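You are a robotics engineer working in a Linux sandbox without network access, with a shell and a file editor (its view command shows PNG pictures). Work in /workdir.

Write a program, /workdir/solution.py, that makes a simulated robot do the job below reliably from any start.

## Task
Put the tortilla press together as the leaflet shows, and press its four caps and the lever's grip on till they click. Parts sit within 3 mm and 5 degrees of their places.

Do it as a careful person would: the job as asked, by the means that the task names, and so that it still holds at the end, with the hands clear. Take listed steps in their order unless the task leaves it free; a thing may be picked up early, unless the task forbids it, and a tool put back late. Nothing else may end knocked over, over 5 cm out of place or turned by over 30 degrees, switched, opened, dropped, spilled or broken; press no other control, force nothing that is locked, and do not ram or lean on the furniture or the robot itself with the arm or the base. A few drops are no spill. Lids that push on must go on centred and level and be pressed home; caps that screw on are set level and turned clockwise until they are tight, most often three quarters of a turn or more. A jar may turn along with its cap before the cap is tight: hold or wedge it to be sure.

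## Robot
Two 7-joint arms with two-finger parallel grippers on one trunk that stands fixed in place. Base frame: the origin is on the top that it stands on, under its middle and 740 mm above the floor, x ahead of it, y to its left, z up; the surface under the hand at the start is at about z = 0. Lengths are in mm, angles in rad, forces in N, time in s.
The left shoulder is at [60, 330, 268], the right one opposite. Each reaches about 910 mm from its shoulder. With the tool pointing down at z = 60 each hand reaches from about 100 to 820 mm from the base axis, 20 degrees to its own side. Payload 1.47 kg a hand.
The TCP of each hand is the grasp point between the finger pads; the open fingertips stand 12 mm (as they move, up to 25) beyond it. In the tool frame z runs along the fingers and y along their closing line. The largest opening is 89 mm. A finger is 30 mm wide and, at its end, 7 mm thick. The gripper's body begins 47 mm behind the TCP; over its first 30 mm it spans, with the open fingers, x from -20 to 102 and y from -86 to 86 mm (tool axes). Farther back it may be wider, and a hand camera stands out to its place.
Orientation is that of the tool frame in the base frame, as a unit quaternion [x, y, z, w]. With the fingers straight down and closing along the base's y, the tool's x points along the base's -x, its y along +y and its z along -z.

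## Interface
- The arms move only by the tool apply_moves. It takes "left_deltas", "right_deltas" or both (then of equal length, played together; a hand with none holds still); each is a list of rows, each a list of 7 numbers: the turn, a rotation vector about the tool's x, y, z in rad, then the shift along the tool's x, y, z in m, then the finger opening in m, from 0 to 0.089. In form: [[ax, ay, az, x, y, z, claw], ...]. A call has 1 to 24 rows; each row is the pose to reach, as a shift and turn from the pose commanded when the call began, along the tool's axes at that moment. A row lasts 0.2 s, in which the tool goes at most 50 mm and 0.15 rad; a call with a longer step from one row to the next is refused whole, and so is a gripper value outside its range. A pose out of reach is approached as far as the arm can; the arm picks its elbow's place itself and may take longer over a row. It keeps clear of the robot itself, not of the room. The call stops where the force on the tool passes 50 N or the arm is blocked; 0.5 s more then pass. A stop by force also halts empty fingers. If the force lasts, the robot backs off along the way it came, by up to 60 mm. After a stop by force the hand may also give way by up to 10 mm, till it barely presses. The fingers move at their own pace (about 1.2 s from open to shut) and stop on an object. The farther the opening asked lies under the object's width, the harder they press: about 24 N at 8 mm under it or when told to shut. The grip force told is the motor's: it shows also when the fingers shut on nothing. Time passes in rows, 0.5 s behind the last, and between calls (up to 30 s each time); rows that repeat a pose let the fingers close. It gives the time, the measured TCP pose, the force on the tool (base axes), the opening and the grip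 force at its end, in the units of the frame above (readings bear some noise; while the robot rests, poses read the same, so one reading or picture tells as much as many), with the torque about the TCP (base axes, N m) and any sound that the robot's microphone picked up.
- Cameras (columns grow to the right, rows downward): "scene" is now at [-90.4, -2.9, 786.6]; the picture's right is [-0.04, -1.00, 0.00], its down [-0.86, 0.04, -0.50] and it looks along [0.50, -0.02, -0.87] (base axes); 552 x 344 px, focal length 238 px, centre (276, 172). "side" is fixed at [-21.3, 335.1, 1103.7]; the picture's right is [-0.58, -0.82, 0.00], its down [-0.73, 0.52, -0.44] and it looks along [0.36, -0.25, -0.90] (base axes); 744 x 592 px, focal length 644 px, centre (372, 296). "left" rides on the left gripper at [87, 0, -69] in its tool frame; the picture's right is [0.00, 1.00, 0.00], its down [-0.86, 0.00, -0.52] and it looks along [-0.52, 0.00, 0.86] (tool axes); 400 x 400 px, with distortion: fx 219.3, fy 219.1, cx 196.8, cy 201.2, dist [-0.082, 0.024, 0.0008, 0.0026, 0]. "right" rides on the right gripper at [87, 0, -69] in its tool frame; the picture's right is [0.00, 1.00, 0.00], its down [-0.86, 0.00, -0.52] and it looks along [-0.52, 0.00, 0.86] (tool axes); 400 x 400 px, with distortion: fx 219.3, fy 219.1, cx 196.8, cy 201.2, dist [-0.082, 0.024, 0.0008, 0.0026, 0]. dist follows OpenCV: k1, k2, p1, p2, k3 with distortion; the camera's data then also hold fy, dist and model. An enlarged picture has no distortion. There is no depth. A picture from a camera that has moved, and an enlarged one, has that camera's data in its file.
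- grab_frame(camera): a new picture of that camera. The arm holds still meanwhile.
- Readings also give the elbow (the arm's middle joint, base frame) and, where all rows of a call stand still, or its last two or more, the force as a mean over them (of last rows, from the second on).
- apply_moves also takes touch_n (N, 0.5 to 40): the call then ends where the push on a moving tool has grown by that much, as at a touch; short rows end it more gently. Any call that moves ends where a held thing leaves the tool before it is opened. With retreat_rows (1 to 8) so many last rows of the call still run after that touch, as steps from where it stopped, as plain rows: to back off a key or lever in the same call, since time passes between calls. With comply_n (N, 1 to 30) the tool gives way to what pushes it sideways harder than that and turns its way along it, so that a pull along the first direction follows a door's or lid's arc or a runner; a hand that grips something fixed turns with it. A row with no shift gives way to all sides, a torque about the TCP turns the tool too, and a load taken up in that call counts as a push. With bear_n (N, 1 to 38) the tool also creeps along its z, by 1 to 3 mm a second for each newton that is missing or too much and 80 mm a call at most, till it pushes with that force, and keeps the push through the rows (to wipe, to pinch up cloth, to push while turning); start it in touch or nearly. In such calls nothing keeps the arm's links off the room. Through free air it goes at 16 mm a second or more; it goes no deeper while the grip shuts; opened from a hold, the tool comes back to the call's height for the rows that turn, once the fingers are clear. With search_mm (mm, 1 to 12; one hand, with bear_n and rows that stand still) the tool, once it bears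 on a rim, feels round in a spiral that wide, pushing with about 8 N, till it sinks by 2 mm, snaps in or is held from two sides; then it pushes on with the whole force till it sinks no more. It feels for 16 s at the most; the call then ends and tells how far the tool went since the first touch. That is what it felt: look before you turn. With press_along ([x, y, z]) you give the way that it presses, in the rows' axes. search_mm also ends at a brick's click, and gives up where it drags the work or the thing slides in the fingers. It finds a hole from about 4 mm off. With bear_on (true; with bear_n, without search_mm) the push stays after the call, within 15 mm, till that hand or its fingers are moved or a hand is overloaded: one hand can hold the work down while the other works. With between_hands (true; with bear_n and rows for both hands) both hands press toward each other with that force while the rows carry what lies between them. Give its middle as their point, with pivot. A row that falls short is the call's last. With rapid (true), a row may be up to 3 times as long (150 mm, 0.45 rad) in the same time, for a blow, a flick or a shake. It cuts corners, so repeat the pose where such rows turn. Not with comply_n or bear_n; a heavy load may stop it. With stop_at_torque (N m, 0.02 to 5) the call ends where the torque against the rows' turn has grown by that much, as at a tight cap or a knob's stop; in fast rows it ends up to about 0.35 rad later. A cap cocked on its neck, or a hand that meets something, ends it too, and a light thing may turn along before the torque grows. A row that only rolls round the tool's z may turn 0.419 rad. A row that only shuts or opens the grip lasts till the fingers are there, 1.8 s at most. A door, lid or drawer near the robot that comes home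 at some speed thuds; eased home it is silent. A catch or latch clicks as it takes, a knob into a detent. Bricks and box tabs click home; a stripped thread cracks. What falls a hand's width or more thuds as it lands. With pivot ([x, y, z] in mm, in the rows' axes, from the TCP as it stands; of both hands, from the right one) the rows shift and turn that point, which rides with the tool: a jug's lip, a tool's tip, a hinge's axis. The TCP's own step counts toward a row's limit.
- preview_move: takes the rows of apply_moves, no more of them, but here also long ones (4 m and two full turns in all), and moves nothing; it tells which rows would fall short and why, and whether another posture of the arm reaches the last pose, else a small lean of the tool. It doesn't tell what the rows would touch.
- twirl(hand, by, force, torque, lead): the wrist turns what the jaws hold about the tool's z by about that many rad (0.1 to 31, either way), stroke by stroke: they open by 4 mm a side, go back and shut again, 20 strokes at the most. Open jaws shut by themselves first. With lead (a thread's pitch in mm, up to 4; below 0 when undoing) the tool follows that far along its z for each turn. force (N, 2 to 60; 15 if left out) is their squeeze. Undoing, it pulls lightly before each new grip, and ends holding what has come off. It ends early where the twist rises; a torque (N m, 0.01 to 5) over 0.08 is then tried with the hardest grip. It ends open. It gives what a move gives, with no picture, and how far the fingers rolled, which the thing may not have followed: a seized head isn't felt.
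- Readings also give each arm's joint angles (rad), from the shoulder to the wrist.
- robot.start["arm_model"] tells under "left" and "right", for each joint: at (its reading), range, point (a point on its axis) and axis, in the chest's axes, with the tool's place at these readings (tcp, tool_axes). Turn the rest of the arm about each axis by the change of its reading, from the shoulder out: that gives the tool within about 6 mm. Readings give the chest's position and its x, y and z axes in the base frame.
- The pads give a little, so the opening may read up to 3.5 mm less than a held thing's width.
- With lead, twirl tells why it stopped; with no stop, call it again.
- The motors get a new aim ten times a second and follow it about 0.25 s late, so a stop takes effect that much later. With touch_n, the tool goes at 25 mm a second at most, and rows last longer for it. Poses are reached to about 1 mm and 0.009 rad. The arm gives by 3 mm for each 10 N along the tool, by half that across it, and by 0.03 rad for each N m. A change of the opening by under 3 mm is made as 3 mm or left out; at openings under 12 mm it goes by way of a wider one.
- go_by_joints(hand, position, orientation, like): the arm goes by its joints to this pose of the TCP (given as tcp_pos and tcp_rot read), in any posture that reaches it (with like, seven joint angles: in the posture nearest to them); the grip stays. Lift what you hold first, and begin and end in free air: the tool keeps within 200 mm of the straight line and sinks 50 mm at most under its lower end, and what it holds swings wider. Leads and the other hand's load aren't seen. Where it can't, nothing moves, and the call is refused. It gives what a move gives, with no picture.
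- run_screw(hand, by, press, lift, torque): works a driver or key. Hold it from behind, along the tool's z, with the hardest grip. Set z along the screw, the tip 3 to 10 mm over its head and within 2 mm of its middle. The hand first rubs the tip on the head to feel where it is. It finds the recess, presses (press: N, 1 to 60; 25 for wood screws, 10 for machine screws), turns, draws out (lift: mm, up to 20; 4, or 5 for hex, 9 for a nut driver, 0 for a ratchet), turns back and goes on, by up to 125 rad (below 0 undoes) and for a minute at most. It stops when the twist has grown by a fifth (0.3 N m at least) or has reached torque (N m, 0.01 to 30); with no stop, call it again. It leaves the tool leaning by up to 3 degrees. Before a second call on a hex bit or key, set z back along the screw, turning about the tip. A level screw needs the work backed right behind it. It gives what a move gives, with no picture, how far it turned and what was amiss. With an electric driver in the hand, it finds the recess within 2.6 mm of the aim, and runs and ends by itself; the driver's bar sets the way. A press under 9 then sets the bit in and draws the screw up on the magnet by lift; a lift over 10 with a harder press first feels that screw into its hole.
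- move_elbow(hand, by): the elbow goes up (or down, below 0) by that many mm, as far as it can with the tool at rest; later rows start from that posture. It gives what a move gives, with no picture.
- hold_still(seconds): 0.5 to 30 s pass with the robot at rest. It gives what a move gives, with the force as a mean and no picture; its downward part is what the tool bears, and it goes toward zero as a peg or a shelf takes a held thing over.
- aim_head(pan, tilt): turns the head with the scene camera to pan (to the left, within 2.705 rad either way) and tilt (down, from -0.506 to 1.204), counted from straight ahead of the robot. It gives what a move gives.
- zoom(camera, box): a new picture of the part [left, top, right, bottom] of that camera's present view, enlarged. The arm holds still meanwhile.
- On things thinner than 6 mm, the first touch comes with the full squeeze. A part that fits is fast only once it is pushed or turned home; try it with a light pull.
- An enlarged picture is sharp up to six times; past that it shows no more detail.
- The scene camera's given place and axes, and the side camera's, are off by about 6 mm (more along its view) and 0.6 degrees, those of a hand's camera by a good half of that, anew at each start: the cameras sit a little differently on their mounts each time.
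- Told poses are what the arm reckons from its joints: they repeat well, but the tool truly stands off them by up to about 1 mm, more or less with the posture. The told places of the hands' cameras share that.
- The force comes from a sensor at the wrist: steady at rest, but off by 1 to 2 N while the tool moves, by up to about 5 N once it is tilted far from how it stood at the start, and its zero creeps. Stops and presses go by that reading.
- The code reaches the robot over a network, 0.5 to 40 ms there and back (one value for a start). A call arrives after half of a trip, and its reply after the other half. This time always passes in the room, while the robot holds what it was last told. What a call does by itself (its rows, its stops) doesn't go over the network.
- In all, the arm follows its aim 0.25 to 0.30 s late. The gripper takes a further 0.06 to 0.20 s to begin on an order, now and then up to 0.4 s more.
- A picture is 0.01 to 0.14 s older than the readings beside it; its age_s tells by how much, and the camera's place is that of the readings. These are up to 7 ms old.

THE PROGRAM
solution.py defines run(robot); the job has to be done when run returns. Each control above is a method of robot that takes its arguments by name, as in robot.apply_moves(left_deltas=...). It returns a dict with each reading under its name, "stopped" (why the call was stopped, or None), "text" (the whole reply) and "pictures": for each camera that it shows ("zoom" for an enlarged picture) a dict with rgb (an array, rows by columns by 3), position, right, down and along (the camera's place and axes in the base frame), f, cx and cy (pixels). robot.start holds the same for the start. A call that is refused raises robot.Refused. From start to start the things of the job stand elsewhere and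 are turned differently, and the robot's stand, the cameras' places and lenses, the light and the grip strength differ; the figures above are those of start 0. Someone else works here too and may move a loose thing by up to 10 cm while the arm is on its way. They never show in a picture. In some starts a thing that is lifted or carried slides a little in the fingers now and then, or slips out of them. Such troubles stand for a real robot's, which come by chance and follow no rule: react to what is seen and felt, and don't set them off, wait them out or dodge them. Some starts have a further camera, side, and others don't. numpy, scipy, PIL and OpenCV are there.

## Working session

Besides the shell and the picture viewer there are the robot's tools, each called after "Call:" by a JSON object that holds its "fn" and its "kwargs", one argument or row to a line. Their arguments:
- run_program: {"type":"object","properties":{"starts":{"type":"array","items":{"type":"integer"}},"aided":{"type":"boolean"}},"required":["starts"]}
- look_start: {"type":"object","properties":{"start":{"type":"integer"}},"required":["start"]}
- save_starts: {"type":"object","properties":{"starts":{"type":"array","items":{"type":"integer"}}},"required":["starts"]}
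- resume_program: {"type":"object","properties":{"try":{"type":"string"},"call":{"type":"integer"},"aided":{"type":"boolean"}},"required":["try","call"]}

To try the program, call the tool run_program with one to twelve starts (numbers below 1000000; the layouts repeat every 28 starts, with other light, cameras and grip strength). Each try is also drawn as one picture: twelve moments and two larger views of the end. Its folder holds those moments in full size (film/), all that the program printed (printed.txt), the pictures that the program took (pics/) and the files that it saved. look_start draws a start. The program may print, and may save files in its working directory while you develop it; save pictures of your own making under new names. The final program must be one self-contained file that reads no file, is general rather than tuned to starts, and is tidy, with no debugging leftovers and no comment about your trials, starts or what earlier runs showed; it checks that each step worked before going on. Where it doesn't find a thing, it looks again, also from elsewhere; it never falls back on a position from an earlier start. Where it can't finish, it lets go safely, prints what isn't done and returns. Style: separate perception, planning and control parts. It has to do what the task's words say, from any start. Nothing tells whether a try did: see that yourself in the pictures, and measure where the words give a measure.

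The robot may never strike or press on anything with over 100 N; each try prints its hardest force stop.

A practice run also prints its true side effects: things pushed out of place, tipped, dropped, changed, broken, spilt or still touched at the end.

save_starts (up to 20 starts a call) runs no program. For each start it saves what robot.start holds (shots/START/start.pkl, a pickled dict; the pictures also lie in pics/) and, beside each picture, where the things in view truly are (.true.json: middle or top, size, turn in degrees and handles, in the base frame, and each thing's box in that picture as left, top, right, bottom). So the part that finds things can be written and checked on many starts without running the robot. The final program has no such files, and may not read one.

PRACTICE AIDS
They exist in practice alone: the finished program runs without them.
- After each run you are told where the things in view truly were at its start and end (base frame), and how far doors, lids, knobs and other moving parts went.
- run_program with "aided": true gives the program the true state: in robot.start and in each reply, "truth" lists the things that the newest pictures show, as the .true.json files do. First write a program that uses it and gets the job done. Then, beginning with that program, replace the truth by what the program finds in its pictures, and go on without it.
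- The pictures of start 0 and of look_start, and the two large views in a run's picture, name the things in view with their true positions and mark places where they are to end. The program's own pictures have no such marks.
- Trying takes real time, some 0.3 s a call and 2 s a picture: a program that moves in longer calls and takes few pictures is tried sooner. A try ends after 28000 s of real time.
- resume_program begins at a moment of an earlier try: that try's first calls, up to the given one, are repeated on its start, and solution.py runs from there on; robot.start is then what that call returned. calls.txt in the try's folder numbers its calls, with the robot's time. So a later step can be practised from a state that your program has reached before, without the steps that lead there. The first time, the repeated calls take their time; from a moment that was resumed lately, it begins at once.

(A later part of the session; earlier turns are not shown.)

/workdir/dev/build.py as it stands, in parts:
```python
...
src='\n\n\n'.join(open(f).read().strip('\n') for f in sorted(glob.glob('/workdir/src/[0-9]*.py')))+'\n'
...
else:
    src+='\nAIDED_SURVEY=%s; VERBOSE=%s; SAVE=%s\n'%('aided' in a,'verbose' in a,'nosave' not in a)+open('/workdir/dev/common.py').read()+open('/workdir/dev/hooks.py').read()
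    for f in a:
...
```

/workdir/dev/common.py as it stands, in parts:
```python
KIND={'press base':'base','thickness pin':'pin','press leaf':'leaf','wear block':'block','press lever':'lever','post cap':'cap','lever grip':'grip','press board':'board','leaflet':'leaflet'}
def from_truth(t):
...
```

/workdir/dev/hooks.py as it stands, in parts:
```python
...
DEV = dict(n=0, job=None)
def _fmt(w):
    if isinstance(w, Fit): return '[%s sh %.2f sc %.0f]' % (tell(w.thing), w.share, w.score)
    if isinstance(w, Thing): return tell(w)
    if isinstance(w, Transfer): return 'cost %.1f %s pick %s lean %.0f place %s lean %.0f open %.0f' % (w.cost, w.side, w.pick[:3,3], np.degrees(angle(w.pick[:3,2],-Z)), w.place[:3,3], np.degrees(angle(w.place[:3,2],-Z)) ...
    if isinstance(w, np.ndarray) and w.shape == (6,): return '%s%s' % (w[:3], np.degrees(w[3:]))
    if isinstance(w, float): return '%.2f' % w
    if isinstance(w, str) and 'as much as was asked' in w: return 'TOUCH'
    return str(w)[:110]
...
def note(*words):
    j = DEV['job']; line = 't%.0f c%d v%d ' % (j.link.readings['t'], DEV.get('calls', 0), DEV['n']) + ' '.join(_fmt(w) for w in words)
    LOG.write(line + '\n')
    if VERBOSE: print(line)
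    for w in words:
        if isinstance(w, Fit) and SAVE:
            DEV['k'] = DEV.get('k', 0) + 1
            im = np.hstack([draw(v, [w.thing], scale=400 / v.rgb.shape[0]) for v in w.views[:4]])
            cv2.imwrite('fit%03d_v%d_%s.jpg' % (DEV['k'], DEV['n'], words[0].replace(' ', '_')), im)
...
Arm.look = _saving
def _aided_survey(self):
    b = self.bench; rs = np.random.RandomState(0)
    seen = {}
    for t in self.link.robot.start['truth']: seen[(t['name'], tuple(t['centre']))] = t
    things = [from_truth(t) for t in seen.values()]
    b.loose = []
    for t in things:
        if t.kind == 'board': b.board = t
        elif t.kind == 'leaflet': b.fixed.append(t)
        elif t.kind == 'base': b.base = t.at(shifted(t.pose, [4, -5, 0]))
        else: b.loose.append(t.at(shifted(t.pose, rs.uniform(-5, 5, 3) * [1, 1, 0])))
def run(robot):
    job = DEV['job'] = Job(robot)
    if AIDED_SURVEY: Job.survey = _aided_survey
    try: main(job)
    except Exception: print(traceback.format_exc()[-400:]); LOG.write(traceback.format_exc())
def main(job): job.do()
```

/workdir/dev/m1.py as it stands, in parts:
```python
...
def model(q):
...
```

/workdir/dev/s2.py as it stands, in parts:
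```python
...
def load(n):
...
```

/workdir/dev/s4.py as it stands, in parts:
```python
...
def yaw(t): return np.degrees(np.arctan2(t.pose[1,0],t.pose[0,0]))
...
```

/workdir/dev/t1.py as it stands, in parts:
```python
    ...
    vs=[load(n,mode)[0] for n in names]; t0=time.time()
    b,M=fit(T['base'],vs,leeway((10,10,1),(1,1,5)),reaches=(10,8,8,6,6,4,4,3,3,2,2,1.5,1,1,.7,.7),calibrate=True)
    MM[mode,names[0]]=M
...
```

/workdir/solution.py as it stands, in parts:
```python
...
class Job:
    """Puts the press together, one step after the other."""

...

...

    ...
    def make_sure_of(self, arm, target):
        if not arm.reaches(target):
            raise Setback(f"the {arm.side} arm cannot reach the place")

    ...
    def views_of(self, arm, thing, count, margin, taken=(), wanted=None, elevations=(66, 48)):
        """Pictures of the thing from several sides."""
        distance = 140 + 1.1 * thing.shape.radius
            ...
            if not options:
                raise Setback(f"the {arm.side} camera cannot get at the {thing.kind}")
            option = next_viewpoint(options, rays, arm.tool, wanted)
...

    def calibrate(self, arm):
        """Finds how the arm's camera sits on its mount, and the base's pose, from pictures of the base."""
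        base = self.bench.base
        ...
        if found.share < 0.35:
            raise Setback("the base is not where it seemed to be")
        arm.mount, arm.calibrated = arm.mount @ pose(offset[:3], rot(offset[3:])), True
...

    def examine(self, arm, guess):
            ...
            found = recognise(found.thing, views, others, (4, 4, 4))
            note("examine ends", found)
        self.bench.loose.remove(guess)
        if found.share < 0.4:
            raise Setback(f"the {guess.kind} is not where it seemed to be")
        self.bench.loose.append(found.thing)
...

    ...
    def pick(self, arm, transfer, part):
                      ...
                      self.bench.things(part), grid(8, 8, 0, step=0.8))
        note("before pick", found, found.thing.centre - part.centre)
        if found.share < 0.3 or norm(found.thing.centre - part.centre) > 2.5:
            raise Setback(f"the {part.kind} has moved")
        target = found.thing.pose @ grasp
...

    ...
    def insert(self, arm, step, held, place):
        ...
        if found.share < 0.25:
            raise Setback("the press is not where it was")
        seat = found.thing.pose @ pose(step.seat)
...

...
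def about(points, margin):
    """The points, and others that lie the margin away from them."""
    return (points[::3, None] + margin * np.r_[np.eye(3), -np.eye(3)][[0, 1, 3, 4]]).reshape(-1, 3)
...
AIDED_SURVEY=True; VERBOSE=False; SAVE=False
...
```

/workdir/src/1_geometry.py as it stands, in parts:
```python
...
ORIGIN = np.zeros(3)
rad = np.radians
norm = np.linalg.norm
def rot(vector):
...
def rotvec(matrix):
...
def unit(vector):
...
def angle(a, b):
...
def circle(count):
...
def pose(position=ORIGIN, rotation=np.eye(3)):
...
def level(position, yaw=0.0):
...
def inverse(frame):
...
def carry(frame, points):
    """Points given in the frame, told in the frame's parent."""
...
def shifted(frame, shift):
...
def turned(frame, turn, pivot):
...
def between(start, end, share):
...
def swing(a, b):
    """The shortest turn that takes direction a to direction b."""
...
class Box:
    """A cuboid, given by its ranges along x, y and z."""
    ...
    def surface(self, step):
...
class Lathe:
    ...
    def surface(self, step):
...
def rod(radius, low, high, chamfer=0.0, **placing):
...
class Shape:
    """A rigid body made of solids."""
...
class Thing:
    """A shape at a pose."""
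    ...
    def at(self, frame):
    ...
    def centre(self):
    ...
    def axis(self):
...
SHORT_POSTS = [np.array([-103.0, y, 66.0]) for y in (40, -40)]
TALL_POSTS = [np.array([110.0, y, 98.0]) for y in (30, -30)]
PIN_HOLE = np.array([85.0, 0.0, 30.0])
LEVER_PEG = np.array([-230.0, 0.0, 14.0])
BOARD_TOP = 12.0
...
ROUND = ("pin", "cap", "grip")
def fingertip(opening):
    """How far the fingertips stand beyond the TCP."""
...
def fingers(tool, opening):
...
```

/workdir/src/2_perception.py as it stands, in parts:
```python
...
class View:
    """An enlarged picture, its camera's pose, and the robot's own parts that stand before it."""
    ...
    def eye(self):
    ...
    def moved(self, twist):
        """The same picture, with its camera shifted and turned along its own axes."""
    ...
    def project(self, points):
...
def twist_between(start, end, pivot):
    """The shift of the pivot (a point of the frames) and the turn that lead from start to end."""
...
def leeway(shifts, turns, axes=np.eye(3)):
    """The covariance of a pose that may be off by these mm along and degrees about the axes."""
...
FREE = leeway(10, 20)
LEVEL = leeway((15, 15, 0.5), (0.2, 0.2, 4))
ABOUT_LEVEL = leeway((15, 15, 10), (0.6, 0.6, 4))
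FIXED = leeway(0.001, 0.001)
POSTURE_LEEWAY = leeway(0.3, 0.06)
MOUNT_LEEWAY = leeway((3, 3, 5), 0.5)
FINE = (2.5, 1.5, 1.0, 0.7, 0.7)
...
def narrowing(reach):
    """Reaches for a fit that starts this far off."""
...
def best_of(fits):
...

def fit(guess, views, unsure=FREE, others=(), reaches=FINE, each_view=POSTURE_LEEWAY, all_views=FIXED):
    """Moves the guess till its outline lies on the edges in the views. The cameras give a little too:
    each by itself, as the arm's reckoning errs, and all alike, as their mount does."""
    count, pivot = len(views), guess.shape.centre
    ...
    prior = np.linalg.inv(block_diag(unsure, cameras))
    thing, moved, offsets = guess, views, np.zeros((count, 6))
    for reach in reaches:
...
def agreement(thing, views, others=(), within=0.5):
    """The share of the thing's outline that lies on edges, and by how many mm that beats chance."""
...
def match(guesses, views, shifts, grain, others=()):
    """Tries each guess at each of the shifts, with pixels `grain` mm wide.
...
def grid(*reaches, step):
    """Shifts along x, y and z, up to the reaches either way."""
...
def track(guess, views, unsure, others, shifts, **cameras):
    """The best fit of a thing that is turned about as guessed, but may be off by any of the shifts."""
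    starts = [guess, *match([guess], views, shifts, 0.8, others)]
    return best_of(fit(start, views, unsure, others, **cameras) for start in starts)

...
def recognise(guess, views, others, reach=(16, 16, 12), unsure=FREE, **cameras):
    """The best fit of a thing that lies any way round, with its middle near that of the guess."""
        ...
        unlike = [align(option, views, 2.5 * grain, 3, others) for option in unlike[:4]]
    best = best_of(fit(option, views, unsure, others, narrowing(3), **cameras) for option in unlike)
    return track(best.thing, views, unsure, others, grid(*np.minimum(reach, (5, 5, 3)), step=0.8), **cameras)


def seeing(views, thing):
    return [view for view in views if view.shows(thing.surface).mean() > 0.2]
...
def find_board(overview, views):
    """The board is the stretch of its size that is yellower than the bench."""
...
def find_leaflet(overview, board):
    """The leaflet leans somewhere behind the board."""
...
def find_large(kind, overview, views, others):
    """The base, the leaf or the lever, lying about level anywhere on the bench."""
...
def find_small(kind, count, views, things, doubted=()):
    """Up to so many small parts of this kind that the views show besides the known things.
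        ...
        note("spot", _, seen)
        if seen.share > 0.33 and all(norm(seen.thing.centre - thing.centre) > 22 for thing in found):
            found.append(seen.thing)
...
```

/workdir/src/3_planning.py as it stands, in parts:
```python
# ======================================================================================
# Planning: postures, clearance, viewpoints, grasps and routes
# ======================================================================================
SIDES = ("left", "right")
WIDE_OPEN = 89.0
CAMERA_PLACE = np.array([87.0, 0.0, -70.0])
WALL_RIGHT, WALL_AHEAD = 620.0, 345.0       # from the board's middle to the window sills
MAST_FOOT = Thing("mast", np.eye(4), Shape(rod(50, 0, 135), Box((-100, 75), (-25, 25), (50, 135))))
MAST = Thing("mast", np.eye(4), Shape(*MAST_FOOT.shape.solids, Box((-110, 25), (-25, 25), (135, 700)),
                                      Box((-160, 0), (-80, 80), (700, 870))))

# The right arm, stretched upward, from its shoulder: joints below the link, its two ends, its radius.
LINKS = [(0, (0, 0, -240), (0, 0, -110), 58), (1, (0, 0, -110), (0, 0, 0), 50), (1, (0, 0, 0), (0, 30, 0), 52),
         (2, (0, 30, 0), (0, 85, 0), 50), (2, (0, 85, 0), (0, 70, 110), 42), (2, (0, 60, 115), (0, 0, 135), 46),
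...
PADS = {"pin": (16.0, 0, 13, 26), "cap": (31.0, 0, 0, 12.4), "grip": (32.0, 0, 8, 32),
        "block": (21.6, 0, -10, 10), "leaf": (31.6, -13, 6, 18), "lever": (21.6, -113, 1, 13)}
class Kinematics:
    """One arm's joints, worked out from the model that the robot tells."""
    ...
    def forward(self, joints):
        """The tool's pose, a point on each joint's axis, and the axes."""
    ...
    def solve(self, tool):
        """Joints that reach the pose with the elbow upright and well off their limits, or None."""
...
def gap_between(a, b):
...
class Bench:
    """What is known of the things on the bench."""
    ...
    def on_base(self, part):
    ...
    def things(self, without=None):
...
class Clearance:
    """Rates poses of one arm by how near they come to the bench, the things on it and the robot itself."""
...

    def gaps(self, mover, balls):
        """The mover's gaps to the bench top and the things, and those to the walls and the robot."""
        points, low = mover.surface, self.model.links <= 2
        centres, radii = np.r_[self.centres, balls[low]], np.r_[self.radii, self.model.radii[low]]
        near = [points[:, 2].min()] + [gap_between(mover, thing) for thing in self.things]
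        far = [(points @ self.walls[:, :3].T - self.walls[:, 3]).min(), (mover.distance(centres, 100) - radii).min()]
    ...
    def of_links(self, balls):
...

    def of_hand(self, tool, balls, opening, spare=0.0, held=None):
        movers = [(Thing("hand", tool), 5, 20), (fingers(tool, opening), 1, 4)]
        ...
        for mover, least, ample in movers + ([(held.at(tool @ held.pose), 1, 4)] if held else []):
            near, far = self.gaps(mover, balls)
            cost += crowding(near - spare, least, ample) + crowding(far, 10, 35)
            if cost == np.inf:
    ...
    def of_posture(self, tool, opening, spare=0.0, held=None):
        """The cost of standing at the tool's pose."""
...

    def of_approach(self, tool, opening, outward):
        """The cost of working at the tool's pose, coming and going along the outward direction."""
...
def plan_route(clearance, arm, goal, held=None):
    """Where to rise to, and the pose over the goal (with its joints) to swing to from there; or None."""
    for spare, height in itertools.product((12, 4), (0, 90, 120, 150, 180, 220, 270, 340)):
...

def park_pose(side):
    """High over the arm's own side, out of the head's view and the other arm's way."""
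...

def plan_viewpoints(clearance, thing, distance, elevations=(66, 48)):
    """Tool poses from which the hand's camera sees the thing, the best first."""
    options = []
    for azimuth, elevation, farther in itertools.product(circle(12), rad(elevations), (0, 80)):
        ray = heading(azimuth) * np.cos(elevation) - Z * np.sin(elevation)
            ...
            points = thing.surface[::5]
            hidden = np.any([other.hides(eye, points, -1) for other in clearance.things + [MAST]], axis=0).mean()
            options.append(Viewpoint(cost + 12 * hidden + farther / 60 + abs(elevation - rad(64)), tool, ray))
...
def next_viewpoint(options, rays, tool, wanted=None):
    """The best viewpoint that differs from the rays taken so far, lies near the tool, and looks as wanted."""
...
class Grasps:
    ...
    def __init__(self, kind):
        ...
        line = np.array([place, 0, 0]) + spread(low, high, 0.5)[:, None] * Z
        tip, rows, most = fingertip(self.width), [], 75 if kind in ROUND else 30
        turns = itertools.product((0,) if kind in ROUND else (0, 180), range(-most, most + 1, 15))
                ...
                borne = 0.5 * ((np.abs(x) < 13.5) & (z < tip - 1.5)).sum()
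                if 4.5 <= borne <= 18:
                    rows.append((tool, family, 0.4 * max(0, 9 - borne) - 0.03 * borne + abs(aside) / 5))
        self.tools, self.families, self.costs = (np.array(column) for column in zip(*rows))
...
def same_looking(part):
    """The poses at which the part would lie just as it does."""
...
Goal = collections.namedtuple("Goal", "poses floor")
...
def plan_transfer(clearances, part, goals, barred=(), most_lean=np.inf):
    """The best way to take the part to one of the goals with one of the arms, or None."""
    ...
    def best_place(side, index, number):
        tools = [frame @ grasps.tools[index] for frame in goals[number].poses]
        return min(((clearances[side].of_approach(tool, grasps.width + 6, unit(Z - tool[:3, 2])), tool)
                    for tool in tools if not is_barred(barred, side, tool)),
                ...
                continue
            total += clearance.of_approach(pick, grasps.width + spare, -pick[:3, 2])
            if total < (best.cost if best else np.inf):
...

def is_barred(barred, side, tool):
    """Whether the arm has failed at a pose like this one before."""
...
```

```bash
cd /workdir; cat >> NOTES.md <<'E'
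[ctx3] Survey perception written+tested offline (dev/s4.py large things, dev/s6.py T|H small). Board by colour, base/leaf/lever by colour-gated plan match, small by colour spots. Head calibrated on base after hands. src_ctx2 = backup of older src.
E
python - <<'E'
def rep(a,b):
    global s
    assert a in s,a
    s=s.replace(a,b)
p='src/2_perception.py'; s=open(p).read()
rep('seen.share > 0.33','seen.share > 0.25')
rep('''def fit(guess, views, unsure=FREE, others=(), reaches=FINE, each_view=POSTURE_LEEWAY, all_views=FIXED):
    """Moves the guess till its outline lies on the edges in the views. The cameras give a little too:
    each by itself, as the arm's reckoning errs, and all alike, as their mount does."""''','''def fit(guess, views, unsure=FREE, others=(), reaches=FINE, each_view=POSTURE_LEEWAY, all_views=FIXED, start=None):
    """Moves the guess, from the start if there is one, till its outline lies on the edges in the views.
    The cameras give a little too: each by itself, as the arm's reckoning errs, and all alike, as their mount does."""''')
rep("thing, moved, offsets = guess, views, np.zeros((count, 6))","thing, moved, offsets = start or guess, views, np.zeros((count, 6))")
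rep("best_of(fit(start, views, unsure, others, **cameras) for start in starts)","best_of(fit(guess, views, unsure, others, start=start, **cameras) for start in starts)")
rep('''    best = best_of(fit(option, views, unsure, others, narrowing(3), **cameras) for option in unlike)
''','''    best = best_of(fit(option, views, unsure, others, narrowing(3), **cameras) for option in [guess] + unlike)
''')
rep('''def seeing(views, thing):''','''def find_in_hand(held, tool, view, others):
    """The best fit of a held part, which may have slid and turned between the pads."""
    guess, axes = held.at(tool @ held.pose), tool[:3, :3]
    guesses = [guess.at(turned(guess.pose, turn * axes[:, 1], carry(tool, 15 * Z))) for turn in rad(np.arange(-30, 31, 2))]
    starts = [guess, *match(guesses, [view], grid(10, 0, 14, step=0.8) @ axes.T, 0.8, others)[:3]]
    unsure = leeway((1.2, 0.3, 3), (0.7, 5, 0.7), axes)
    return best_of(fit(guess, [view], unsure, others, each_view=FIXED, start=start) for start in starts)


def seeing(views, thing):''')
open(p,'w').write(s)

p='src/3_planning.py'; s=open(p).read()
rep('''
# The right arm, stretched''','''SHOULDERS = [Thing("shoulder", level([60, y, 0]), Shape(rod(62, 0, 320))) for y in (330, -330)]
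TRAVEL_FLOOR = 100.0        # the hand swings over this height, clear of whatever may have been moved

# The right arm, stretched''')
rep('''    def of_hand(self, tool, balls, opening, spare=0.0, held=None):''','''    def of_hand(self, tool, balls, opening, spare=0.0, held=None, floor=0.0):''')
rep('''            near, far = self.gaps(mover, balls)
''','''            near, far = self.gaps(mover, balls, floor)
''')
rep('''    def gaps(self, mover, balls):
        """The mover's gaps to the bench top and the things''','''    def gaps(self, mover, balls, floor):
        """The mover's gaps to the floor and the things''')
rep("near = [points[:, 2].min()] +","near = [points[:, 2].min() - floor] +")
i=s.index('    def of_approach('); j=s.index('def park_pose(')
s=s[:i]+'''    def of_approach(self, tool, opening):
        """The cost of working at the tool's pose, and of coming and going."""
        cost = 0.0
        for distance in (0, 20, 55, 110):
            cost = max(cost, self.of_posture(shifted(tool, distance * outward(tool)), opening))
            if cost == np.inf:
                break
        return cost

    def allows_sweep(self, start, end, opening, spare, held):
        """Whether the arm may go straight from one set of joints to the other."""
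        for joints in np.linspace(start, end, 2 + int(np.abs(end - start) @ [14, 14, 8, 10, 6, 6, 4])):
            balls, tool = self.model.balls(joints), self.model.forward(joints)[0]
            if self.of_links(balls) + self.of_hand(tool, balls, opening, spare, held, TRAVEL_FLOOR) == np.inf:
                return False
        return True

    def way_up(self, tool, height, opening, held):
        """A pose at this height that the tool can rise to in a straight line, or None."""
        rise = height - tool[2, 3]
        if rise < 1:
            return tool
        inward = unit(([360, 0, 0] - tool[:3, 3]) * [1, 1, 0] + 1e-6)
        for way in (outward(tool), Z, Z + 0.4 * inward, Z + inward):
            if all(self.of_posture(shifted(tool, distance / way[2] * way), opening, held=held) < np.inf
                   for distance in np.linspace(rise, 0, 1 + int(rise / 40), endpoint=False)):
                return shifted(tool, rise / way[2] * way)
        return None


def outward(tool):
    """The way that the hand leaves a part by: halfway between up and back, in the plane of the pads."""
    way = Z - tool[:3, 2]
    return unit(way - (way @ tool[:3, 1]) * tool[:3, 1])


def plan_route(clearance, arm, goal):
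    """Poses to rise to, to swing through (each with its joints) and so to come over the goal; or None."""
    for spare, height in itertools.product((10, 3), (0, 140, 165, 190, 220, 270, 340)):
        start, end = (clearance.way_up(tool, height, arm.opening, arm.held) for tool in (arm.aim, goal))
        if start is None or end is None:
            continue
        first = arm.joints if start is arm.aim else arm.model.solve(start)
        last = arm.model.solve(end)
        if last is not None and clearance.allows_sweep(first, last, arm.opening, spare, arm.held):
            return start, end, last
    return None


'''+s[j:]
rep('''    """Poses to rise to, to swing through (each with its joints) and so to come over the goal; or None."""''','''    """Where to rise to, and the pose over the goal (with its joints) to swing to from there; or None."""''')
rep('''def plan_viewpoints(clearance, thing, distance, elevations=(66, 48)):
    """Tool poses from which the hand's camera sees the thing, the best first."""
    options = []
''','''def plan_viewpoints(clearance, thing, elevations):
    """Tool poses from which the hand's camera sees the thing, the best first."""
    options, distance, screens = [], 185 + 0.9 * thing.shape.radius, [*clearance.things, MAST, *SHOULDERS]
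''')
rep("for other in clearance.things + [MAST]], axis=0).mean()","for other in screens], axis=0).mean()")
rep('''most = fingertip(self.width), [], 75 if kind in ROUND else 30''','''most = fingertip(self.width), [], 30 if kind in ("leaf", "lever") else 75''')
rep('''                if 4.5 <= borne <= 18:
''','''                if 4.5 <= borne <= 18 and (kind != "leaf" or fingers(tool, self.width).surface[:, 2].min() > low + 1.5):
''')
rep('''clearances[side].of_approach(tool, grasps.width + 6, unit(Z - tool[:3, 2])), tool)''','''clearances[side].of_approach(tool, grasps.width + RELEASE), tool)''')
rep("clearance.of_approach(pick, grasps.width + spare, -pick[:3, 2])","clearance.of_approach(pick, grasps.width + spare)")
rep('''WIDE_OPEN = 89.0
''','''WIDE_OPEN = 89.0
RELEASE = 12.0      # the fingers let go by opening this much wider than the part
''')
i=s.index('def is_barred(')
s=s[:i]+'''def plan_placing(clearance, side, held, frames, barred):
    """The best of the poses to leave a held part at, as the tool's pose there; or None."""
    tools = [frame @ inverse(held.pose) for frame in frames]
    leans = [angle(tool[:3, 2], -Z) for tool in tools]
    options = [(clearance.of_approach(tool, PADS[held.kind][0] + RELEASE) + 3 * lean ** 2, tool)
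               for tool, lean in zip(tools, leans) if lean < rad(68) and not is_barred(barred, side, tool)]
    cost, tool = min(options, key=lambda option: option[0], default=(np.inf, None))
    return tool if cost < np.inf else None


def is_barred(barred, side, tool):
    """Whether the arm has failed at a pose like this one before."""
    return any(side == other and norm(twist_between(failed, tool, ORIGIN) / [20, 20, 20, 0.3, 0.3, 0.3]) < 1
               for other, failed in barred)


def free_spots(bench, part, count=3):
    """Flat places near the part and in easy reach, with nothing about them, to put it down on."""
    own = grid(220, 440, 0, step=20)
    inside = -Box((-160, 160), (-300, 300), (-500, 500)).distance(own)
    points = carry(bench.board.pose, own) * [1, 1, 0] + np.outer(inside > 0, BOARD_TOP * Z)
    others = [thing for thing in bench.things(part) if thing is not bench.board]
    room = np.min([thing.distance(points + 5 * Z, 150) for thing in others], axis=0) - part.shape.radius
    easy = np.min([thing.distance(points + 5 * Z) for thing in SHOULDERS + [MAST]], axis=0)
    usable = ((np.abs(inside) > 0.6 * part.shape.radius + 8) & (room > 8) & (easy > 100) & (points[:, 0] < 500)
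              & ((inside < 0) | (own[:, 1] < 150)))
    costs = norm(points - part.centre, axis=1) / 12 - np.minimum(room, 50) - np.minimum(easy, 190) / 2
    spots = []
    for point in points[usable][np.argsort(costs[usable])]:
        if len(spots) < count and all(norm(point - spot) > 50 for spot in spots):
            spots.append(point)
    return spots


def resting_turns(kind):
    """The ways that a part of this kind can rest on the bench, upright first."""
    return [rot(Y * turn) for turn in (rad([0, 90, -90, 180]) if kind in ROUND else [0])]


def resting_goal(part, turn, spot):
    """The part turned this way and standing on the spot, at any yaw."""
    offset = turn @ part.shape.centre * [1, 1, 0] + Z * (part.shape.surface @ turn[2]).min()
    return Goal([level(spot, yaw) @ pose(-offset, turn) for yaw in circle(8)], spot[2])


def lined_up(tool, held, seat):
    """The tool pose, nearest to the given one, that puts the held part on the seat."""
    now = tool @ held.pose
    if held.kind in ROUND:
        options = [pose(seat[:3, 3], rot(swing(now[:3, 2], seat[:3, 2])) @ now[:3, :3])]
    else:
        options = [seat, seat @ level(ORIGIN, np.pi)]
    return min(options, key=lambda frame: angle(frame[:3, 0], now[:3, 0])) @ inverse(held.pose)


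def misfit(part, seat):
    """How far the part lies aside of the seat and over it, and by what angle it is turned from it."""
    own = part.at(inverse(seat) @ part.pose)
    shift = own.centre - part.shape.centre
    if part.kind in ROUND:
        turn = angle(own.axis, Z)
    else:
        flips = [level(ORIGIN, yaw) for yaw in circle(2 if part.kind == "block" else 1)]
        turn = min(norm(rotvec((frame @ flip)[:3, :3])) for frame in same_looking(own) for flip in flips)
    return norm(shift[:2]), shift[2], turn
'''
open(p,'w').write(s)
E
cat > src/4_control.py <<'E'
# ======================================================================================
# Control: the robot's calls, and getting about with them
# ======================================================================================

CAMERA_LEAN = rad(31.16)
HAND_FOCAL, HAND_MIDDLE, HAND_PIXELS, HAND_BARREL = 219.3, np.array([196.8, 201.2]), 400, -0.075
GIVE = 0.3      # mm that the arm gives along the tool for each newton


class Setback(Exception):
    """Something did not go as planned; the step may be tried again."""


class Link:
    """Calls the robot, keeps its latest readings and counts the clicks that it hears."""

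    def __init__(self, robot):
        self.robot, self.readings, self.clicks = robot, dict(robot.start), 0

    def __call__(self, control, **arguments):
        try:
            reply = getattr(self.robot, control)(**arguments)
        except self.robot.Refused as refusal:
            raise Setback(f"{control} was refused: {refusal}") from refusal
        self.readings.update(reply)
        self.clicks += any(sound in str(reply.get("heard")) for sound in ("snap", "click"))
        return reply


class Head:
    """The camera on the robot's head."""

    def __init__(self, link):
        self.link, self.correction, self.calibrated = link, np.zeros(6), False

    def look(self):
        """A picture of the whole bench, and enlarged ones that together cover it."""
        self.link("aim_head", pan=0.0, tilt=1.1)
        whole = View(self.link("grab_frame", camera="scene")["pictures"]["scene"])
        tiles = []
        for x, y in itertools.product((190, 450), (-330, 0, 330)):
            pixels = whole.project(Box((x - 160, x + 160), (y - 195, y + 195), (0, 50)).surface(400))
            box = np.clip([pixels.min(0), pixels.max(0)], 0, whole.size).astype(int).ravel()
            tiles.append(View(self.link("zoom", camera="scene", box=box.tolist())["pictures"]["zoom"]))
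        return whole.moved(self.correction), [tile.moved(self.correction) for tile in tiles]


class Arm:
    """One arm with its gripper and camera."""

    def __init__(self, link, side):
        self.link, self.side, self.model = link, side, Kinematics(link.readings, side)
        self.aim, self.claw = self.tool, WIDE_OPEN      # the pose and the opening last asked for
        self.held = None                                # the part between the fingers, in the tool's frame
        self.mount, self.calibrated = pose(CAMERA_PLACE, rot(-Y * CAMERA_LEAN) @ rot(Z * np.pi / 2)), False

    def reading(self, name):
        return np.array(self.link.readings[f"{self.side}_{name}"], float)

    @property
    def tool(self):
        return pose(self.reading("tcp_pos"), Rotation.from_quat(self.reading("tcp_rot")).as_matrix())

    @property
    def joints(self):
        return self.reading("joint angles")

    @property
    def opening(self):
        return float(np.clip(self.reading("grip_width"), 0, WIDE_OPEN))

    def holds(self):
        return self.held is not None and -4.5 < self.opening - PADS[self.held.kind][0] < 2.5

    def is_at(self, target, mm, turn):
        return norm(twist_between(self.tool, target, ORIGIN) / np.repeat([mm, turn], 3)) < 1

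    def rows(self, target, step, rests=0):
        change = inverse(self.aim) @ target
        turn, shift = rotvec(change[:3, :3]), change[:3, 3]
        count = int(np.clip(np.ceil(max(norm(shift) / step, norm(turn) / 0.12)), 1, 24 - rests))
        shares = np.minimum(np.arange(1, count + rests + 1) / count, 1)
        return {f"{self.side}_deltas": [[*map(float, np.r_[share * turn, share * shift / 1000]), self.claw / 1000]
                                        for share in shares]}

    def reaches(self, target):
        """Whether the arm can go straight to the target from here."""
        return "fall short" not in self.link("preview_move", **self.rows(target, 30))["text"]

    def move(self, target, step=30, rests=0, loaded=False, **options):
        """Goes straight to the target, by at most `step` mm a row; tells why it was stopped, if it was."""
        stopped = self.link("apply_moves", **self.rows(target, step, rests), **options).get("stopped")
        if stopped:
            way, gone = (end[:3, 3] - self.aim[:3, 3] for end in (target, self.tool))
            target = between(self.aim, target, gone @ way / max(way @ way, 1e-6))
        self.aim = target if (loaded and not stopped) or self.is_at(target, 2.0, 0.025) else self.tool
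        return stopped

    def glide(self, target, step=30, **options):
        """Goes straight through free air."""
        for _ in range(2):
            stopped = self.move(target, step, **options)
            if stopped:
                break
            if self.is_at(target, 4, 0.05):
                return
        raise Setback(f"the {self.side} arm did not get through ({stopped or 'out of reach'})")

    def settle(self, target):
        """Goes carefully to a target close by, and corrects the pose once if it is off."""
        self.glide(target, 5, rests=1, touch_n=8)
        error = target[:3, 3] - self.tool[:3, 3]
        if norm(error[:2]) > 0.8:
            self.move(shifted(self.aim, 0.8 * error), rests=1)

    def feel_along(self, shift, step=2, force=5):
        """Goes on by the shift till it touches something; tells whether it did."""
        return bool(self.move(shifted(self.aim, shift), step, touch_n=force))

    def bear(self, direction, most, zero):
        """Presses ever harder till something clicks or the force is reached, giving way to the sides."""
        clicks = self.link.clicks
        for _ in range(16):
            force = self.reading("force") - zero
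            push = -force @ direction
            note("bear", force, self.tool[2, 3])
            if self.link.clicks > clicks or push > most - 1.5:
                break
            deeper = GIVE * np.clip(most - push, 3, 6) * direction
            if self.move(shifted(self.aim, deeper + 0.4 * GIVE * (force + push * direction)), rests=2, loaded=True):
                break

    def sweep(self, target, joints):
        quaternion = Rotation.from_matrix(target[:3, :3]).as_quat()
        reply = self.link("go_by_joints", hand=self.side, position=target[:3, 3].tolist(),
                          orientation=quaternion.tolist(), like=joints.tolist())
        self.aim = target if self.is_at(target, 2.0, 0.025) else self.tool
        if reply.get("stopped"):
            raise Setback(f"the {self.side} arm was stopped on its way ({reply['stopped']})")

    def grip(self, opening):
        opening = float(np.clip(opening, 0, WIDE_OPEN))
        if opening != self.claw:
            self.claw = opening
            self.move(self.aim)

    def look(self, points):
        """An enlarged picture of the points from where the hand is."""
        self.link("hold_still", seconds=0.5)
        tool = self.tool
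        own = carry(inverse(tool @ self.mount), points)
        flat = own[:, :2] / np.maximum(own[:, 2:], 20)
        pixels = HAND_MIDDLE + HAND_FOCAL * flat * (1 + HAND_BARREL * np.minimum((flat ** 2).sum(1, keepdims=True), 1))
        low, high = np.clip([pixels.min(0), pixels.max(0)], 0, HAND_PIXELS)
        half = int(np.clip((high - low).max() / 2, 34, HAND_PIXELS / 2 - 1))
        middle = np.clip((low + high) / 2, half, HAND_PIXELS - half).astype(int)
        reply = self.link("zoom", camera=self.side, box=np.r_[middle - half, middle + half].tolist())
        return View(reply["pictures"]["zoom"], tool @ self.mount, [fingers(tool, self.opening)])


class Pilot:
    """Takes the arms about the bench, one at a time, while the other is parked."""

    def __init__(self, link, bench):
        self.bench, self.arms = bench, {side: Arm(link, side) for side in SIDES}

    def other(self, arm):
        return self.arms[SIDES[arm.side == SIDES[0]]]

    def clearance(self, arm, without=None):
        other = self.other(arm)
        tool = park_pose(other.side)
        parked = types.SimpleNamespace(model=other.model, tool=tool, joints=other.model.solve(tool), opening=WIDE_OPEN)
        return Clearance(self.bench, arm, parked, without)

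    def park(self, *arms):
        for arm in arms or self.arms.values():
            if not arm.is_at(park_pose(arm.side), 20, 0.2):
                self.follow(arm, Clearance(self.bench, arm, self.other(arm)), park_pose(arm.side))

    def travel(self, arm, goal):
        self.park(self.other(arm))
        self.follow(arm, self.clearance(arm), goal)

    def follow(self, arm, clearance, goal):
        route = plan_route(clearance, arm, goal)
        if route is None:
            raise Setback(f"there is no free way for the {arm.side} arm")
        start, end, joints = route
        if start is not arm.aim:
            arm.glide(start, 20)
        arm.sweep(end, joints)
        if end is not goal:
            if not arm.reaches(goal):
                raise Setback(f"the {arm.side} arm cannot get down to the place")
            arm.glide(goal, touch_n=10)
E
cat > src/5_job.py <<'E'
# ======================================================================================
# Finding things with the robot's cameras
# ======================================================================================

PATCH = Shape(Box((-110, 110), (-130, 130), (0, 1)))
PATCHES = [(180, -340), (180, 340), (150, -100), (150, 100), (420, -330), (420, 330), (380, -80), (380, 100)]


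def note(*words):
    pass


def about(points, margin):
    """The points, and others that lie the margin away from them."""
    return (points[::3, None] + margin * np.array([X, Y, -X, -Y])).reshape(-1, 3)


class Scout:
    """Keeps the bench's model up to date."""

    def __init__(self, link, bench, pilot):
        self.head, self.bench, self.pilot = Head(link), bench, pilot
        self.doubted = []       # places at which a close look did not find what a survey had seen

    def views_of(self, arm, thing, count, margin, elevations=(66, 48), taken=(), wanted=None):
        """Pictures of the thing from several sides."""
        self.pilot.park(self.pilot.other(arm))
        arm.grip(WIDE_OPEN)
        options = plan_viewpoints(self.pilot.clearance(arm, thing), thing, elevations)
        views, rays = [], [unit(thing.centre - view.eye) for view in taken]
        for _ in range(min(count + 4, len(options))):
            option = next_viewpoint(options, rays, arm.tool, wanted)
            options = [other for other in options if other is not option]
            try:
                self.pilot.travel(arm, option.tool)
            except Setback as setback:
                note("viewpoint", setback)
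                continue
            views.append(arm.look(about(thing.surface, margin)))
            rays.append(option.ray)
            if len(views) == count:
                return views
        raise Setback(f"the {arm.side} camera cannot get at the {thing.kind}")

    def find_furniture(self, overview, views):
        board = find_board(overview, views)
        leaflet = find_leaflet(overview, board.thing)
        note("furniture", board, leaflet)
        self.bench.board = board.thing
        self.bench.fixed = [Thing("stands", board.thing.pose), leaflet.thing]

    def find_base(self, overview, views):
        found = find_large("base", overview, views, self.bench.fixed)
        note("base", found)
        if found.share < 0.2:
            raise Setback("the base is not to be seen")
        return found.thing

    def calibrate_hand(self, arm):
        """Finds how the arm's camera sits on its mount, and the base's pose, from pictures of the base."""
        base = self.bench.base
        views = self.views_of(arm, base, 4, 20, (72,))
        views += self.views_of(arm, base, 2, 20, (46,), views)
        start = match([base.at(turned(base.pose, Z * turn, base.centre)) for turn in rad(np.arange(-4, 5, 2))],
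                      views, grid(27, 27, 0, step=3), 3.0)[0]
        found = fit(start, views, leeway((10, 10, 1), (1, 1, 5)), (), (10, 8, 6, 4, 3, 2, *FINE), all_views=MOUNT_LEEWAY)
        offset = found.offsets.mean(0)
        note("calibrate", found, offset, [round(agreement(found.thing, [view])[0], 2) for view in found.views])
        if min(agreement(found.thing, [view])[0] for view in found.views) < 0.28:
            raise Setback("the base is not where it seemed to be")
        arm.mount, arm.calibrated = arm.mount @ pose(offset[:3], rot(offset[3:])), True
        self.bench.base = found.thing

    def calibrate(self):
        """Finds the base, and by it how the three cameras sit."""
        overview, views = self.head.look()
        self.find_furniture(overview, views)
        seen = self.find_base(overview, views).pose
        self.bench.base = Thing("base", level([*seen[:2, 3], BOARD_TOP], np.arctan2(seen[1, 0], seen[0, 0])))
        for arm in self.pilot.arms.values():
            self.calibrate_hand(arm)
        self.pilot.park()
        overview, views = self.head.look()
        change = self.bench.base.pose @ inverse(self.find_base(overview, views).pose)
        correction = twist_between(np.eye(4), inverse(overview.pose) @ change @ overview.pose, ORIGIN)
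        note("head", correction)
        if norm(correction[:3]) > 40 or norm(correction[3:]) > rad(3):
            raise Setback("the base has moved")
        self.head.correction, self.head.calibrated = correction, True
        overview, views = overview.moved(correction), [view.moved(correction) for view in views]
        self.find_furniture(overview, views)
        return overview, views

    def follow_base(self, overview, views):
        """Checks that the base stands where it stood, and finds it again if not."""
        base, *parts = self.bench.press()
        found = track(base, seeing(views, base), LEVEL, parts + self.bench.loose, grid(8, 8, 0, step=1), each_view=FIXED)
        note("follow base", found, found.thing.centre - base.centre)
        if found.share < 0.35:
            seen = self.find_base(overview, views)
            found = best_of([found, track(seen, seeing(views, seen), ABOUT_LEVEL, parts, grid(3, 3, 0, step=1))])
        if norm(found.thing.surface - base.surface, axis=1).max() > 2:
            self.bench.base = found.thing
            free = [arm for arm in self.pilot.arms.values() if not arm.held]
            self.calibrate_hand(min(free, key=lambda arm: norm(arm.tool[:3, 3] - found.thing.centre)))
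            self.pilot.park()

    def survey(self, wanted):
        """Finds the wanted numbers of loose parts: from the head, and with the hands where some are missing."""
        self.pilot.park()
        if self.head.calibrated:
            overview, views = self.head.look()
            self.follow_base(overview, views)
        else:
            overview, views = self.calibrate()
        known, self.bench.loose = self.bench.loose, []
        for kind in ("leaf", "lever"):
            if wanted[kind]:
                others = self.bench.fixed + self.bench.press()
                found = best_of([find_large(kind, overview, views, others)] + [
                    track(old, seeing(views, old), FREE, others, grid(4, 4, 0, step=1))
                    for old in known if old.kind == kind and seeing(views, old)])
                note("large", found)
                self.bench.loose += [found.thing] if found.thing else []
        missing = self.collect(views, wanted)
        for x, y in PATCHES:
            if missing:
                missing = self.collect(self.patch_views(Thing("bench", level([x, y, 10]), PATCH)), wanted)

    def patch_views(self, patch):
        for arm in sorted(self.pilot.arms.values(), key=lambda arm: norm(park_pose(arm.side)[:3, 3] - patch.centre)):
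            try:
                return [] if arm.held else self.views_of(arm, patch, 1, 50, (75, 55))
            except Setback as setback:
                note("patch", setback)
        return []

    def collect(self, views, wanted):
        """Adds the small parts that the views show to the bench; tells how many are still missing."""
        missing = 0
        for kind in ("cap", "pin", "block", "grip"):
            count = wanted[kind] - sum(thing.kind == kind for thing in self.bench.loose)
            found = find_small(kind, count, views, self.bench.things() + [MAST_FOOT], self.doubted) if count > 0 else []
            self.bench.loose += found
            missing += count - len(found)
        return missing

    def examine(self, arm, guess):
        """The pose of a loose part from close by, and the views that show it."""
        others, large = self.bench.things(guess), guess.kind in ("leaf", "lever")
        views = self.views_of(arm, guess, 2, 26)
        found = recognise(guess, views, others, (24, 24, 24) if large else (16, 16, 12))
        note("examine", found)
        if guess.kind in ("cap", "grip") and abs(found.thing.axis[2]) < 0.6 and found.share > 0.3:
            for end in (1, -1):
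                views += self.views_of(arm, guess, 1, 26, wanted=unit(end * found.thing.axis * [1, 1, 0] - Z))
            found = recognise(found.thing, views, others, (4, 4, 4))
            note("examine ends", found)
        self.bench.loose.remove(guess)
        if found.share < (0.33 if large else 0.45):
            self.doubted.append(guess.centre)
            raise Setback(f"the {guess.kind} is not where it seemed to be")
        self.bench.loose.append(found.thing)
        return found
E
cat > src/6_job.py <<'E'
# ======================================================================================
# The job
# ======================================================================================

# anchor: the step whose part carries the seat (else the base does); seat: the part's place on the anchor.
# Heights over the seat: entry, where the part begins to go in; drop, where it is planned to be let go;
# floor, which the fingers stay over. lean: how far the hand may lean there, in degrees.
# push: the most force to press the part home with; clicks: whether it clicks when it is home.
Step = collections.namedtuple("Step", "name kind anchor seat entry drop floor lean push clicks")
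CAP_DEPTH = 8.7


def cap_steps(posts, name):
    return [Step(f"cap {number} on the {name} posts", "cap", None, top - CAP_DEPTH * Z, CAP_DEPTH, 0, 0, 35, 43, True)
            for number, top in enumerate(posts, 1)]


STEPS = [
    Step("thickness pin", "pin", None, PIN_HOLE - 13 * Z, 13, 7.2, 25, 20, 12, False),
    Step("leaf", "leaf", None, 44 * Z, 22, 0, 6, 20, 0, False),
    *cap_steps(SHORT_POSTS, "short"),
    Step("wear block", "block", "leaf", 17 * Z, 12, 0, 1, 20, 0, False),
    Step("lever", "lever", None, np.array([110.0, 0, 72]), 23, 0, 0, 20, 0, False),
    *cap_steps(TALL_POSTS, "tall"),
    Step("grip", "grip", "lever", LEVER_PEG, 18, 0, 6, 35, 43, True),
]
ROUNDS = 16         # of looking and acting, for one step
PRESSES = 3         # for one part that does not click
HOVER = 14.0        # the gap under a held part when it is lined up
NUDGES = [(0, 0), (0, 0), (1.4, 0), (-1.4, 0), (0, 1.2), (0, -1.2)]     # along the tool's x and y, try by try


class Hands:
    """Picks parts up, puts them in or down, and presses them home."""

    def __init__(self, bench, pilot):
        self.bench, self.pilot = bench, pilot
        self.barred = []        # tool poses at which an arm has failed

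    def go_near(self, arm, work, shift):
        """Takes the hand to the shift from a pose to work at."""
        try:
            self.pilot.travel(arm, shifted(work, shift))
            if not arm.reaches(work):
                raise Setback(f"the {arm.side} arm cannot reach the place")
        except Setback:
            if not arm.held or arm.holds():
                self.barred.append((arm.side, work))
            raise

    def pick(self, transfer, part):
        arm, out = self.pilot.arms[transfer.side], outward(transfer.pick)
        arm.grip(transfer.opening)
        self.go_near(arm, transfer.pick, 55 * out)
        found = track(transfer.part, [arm.look(about(part.surface, 12))], leeway((2, 2, 0.2), 0.3),
                      self.bench.things(part), grid(8, 8, 0, step=0.8))
        note("before pick", found, found.thing.centre - part.centre)
        if found.share < 0.3 or norm(found.thing.centre - part.centre) > 3.5:
            raise Setback(f"the {part.kind} has moved")
        target = found.thing.pose @ inverse(transfer.part.pose) @ transfer.pick
        arm.settle(shifted(target, 30 * out))
        if arm.feel_along((target[:3, 3] - arm.tool[:3, 3]) @ out * out, 4, 6):
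            arm.move(shifted(arm.aim, out))
        if arm.is_at(target, 3, 0.05):
            arm.grip(PADS[part.kind][0] - 10)
            held = part.at(inverse(arm.tool) @ found.thing.pose)
            arm.held = held.at(shifted(held.pose, -Y * held.centre[1]))
            self.bench.loose.remove(part)
        note("picked", arm.opening, twist_between(target, arm.tool, ORIGIN))
        if not arm.holds():
            self.barred.append((arm.side, transfer.pick))
            raise Setback(f"the fingers did not get hold of the {part.kind}")
        arm.glide(shifted(arm.aim, 40 * out), 10)
        return arm

    def look_at_hold(self, arm, seat):
        """Finds how the held part sits in the hand now; gives the picture, which shows the seat too."""
        if not arm.holds():
            raise Setback(f"the {arm.held.kind} has slipped out")
        part = arm.held.at(arm.tool @ arm.held.pose)
        view = arm.look(about(np.r_[part.surface, part.at(seat).surface], 35))
        found = find_in_hand(arm.held, arm.tool, view, self.bench.things())
        held = arm.held.at(inverse(arm.tool) @ found.thing.pose)
        note("hold", found, twist_between(arm.held.pose, held.pose, held.shape.centre))
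        if found.share > 0.3:
            arm.held = held
        return view

    def lower(self, arm, target, up, entry):
        """Lines the hand up over the target and goes down till it touches; gives the height left, or None."""
        arm.settle(shifted(target, (entry + 4) * up))
        for force in (5, 11):
            touched = arm.feel_along(((target[:3, 3] - arm.tool[:3, 3]) @ up - 6) * up, 2, force)
            height = (arm.tool[:3, 3] - target[:3, 3]) @ up
            note("lowered", touched, height, arm.reading("force"))
            if not arm.holds():
                raise Setback(f"the {arm.held.kind} has slipped out")
            if not touched or height < 3 or not entry:
                break
        return height if touched else None

    def let_go(self, arm, frame=None):
        """Opens the fingers and backs away; the part is taken to stay at the frame, or where it is."""
        part = arm.held.at(arm.tool @ arm.held.pose if frame is None else frame)
        arm.held = None
        self.bench.loose.append(part)
        arm.grip(PADS[part.kind][0] + RELEASE)
        arm.glide(shifted(arm.aim, 40 * outward(arm.aim)), 10)
        return part

    def insert(self, arm, step, anchor, place):
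        """Puts the held part on its seat, and gives it; or gives None and keeps it, if it will not go in."""
        self.go_near(arm, place, (step.entry - step.drop + HOVER) * Z)
        for nudge in NUDGES:
            view = self.look_at_hold(arm, anchor.pose @ pose(step.seat))
            others = self.bench.things() + [arm.held.at(arm.tool @ arm.held.pose)]
            found = track(anchor, [view], leeway((3, 3, 0.1), (0.05, 0.05, 0.3)), others, grid(5, 5, 0, step=0.8),
                          each_view=FIXED)
            note("anchor", found, found.thing.centre - anchor.centre)
            if found.share < 0.25:
                raise Setback("the press is not where it was")
            seat = found.thing.pose @ pose(step.seat)
            target, up = lined_up(arm.aim, arm.held, seat), seat[:3, 2]
            target = shifted(target, np.cross(up, np.cross(target[:3, :2] @ nudge, up)))
            rest = max(0.0, seat[2, 3] + step.floor - fingers(target, arm.opening).surface[:, 2].min())
            if rest > step.entry - 4 or not arm.is_at(target, 100, 0.3):
                return None
            height = self.lower(arm, target, up, step.entry if rest < 3 else step.entry)
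            if height is not None and height < rest + min(5.0, (step.entry - rest) / 2):
                return self.let_go(arm, target @ arm.held.pose)
            arm.glide(shifted(arm.aim, (step.entry + HOVER - (height or -6)) * up), 5)
        return None

    def set_down(self, arm, place):
        """Leaves the held part on the bench, with the hand about at the place."""
        frame = place @ arm.held.pose
        self.go_near(arm, place, 30 * Z)
        self.look_at_hold(arm, frame)
        self.lower(arm, lined_up(arm.aim, arm.held, frame), Z, 0)
        return self.let_go(arm)

    def put_away(self, arm):
        """Leaves the held part on any free spot."""
        part = arm.held.at(arm.tool @ arm.held.pose)
        frames = [frame for spot in free_spots(self.bench, part) for turn in resting_turns(part.kind)
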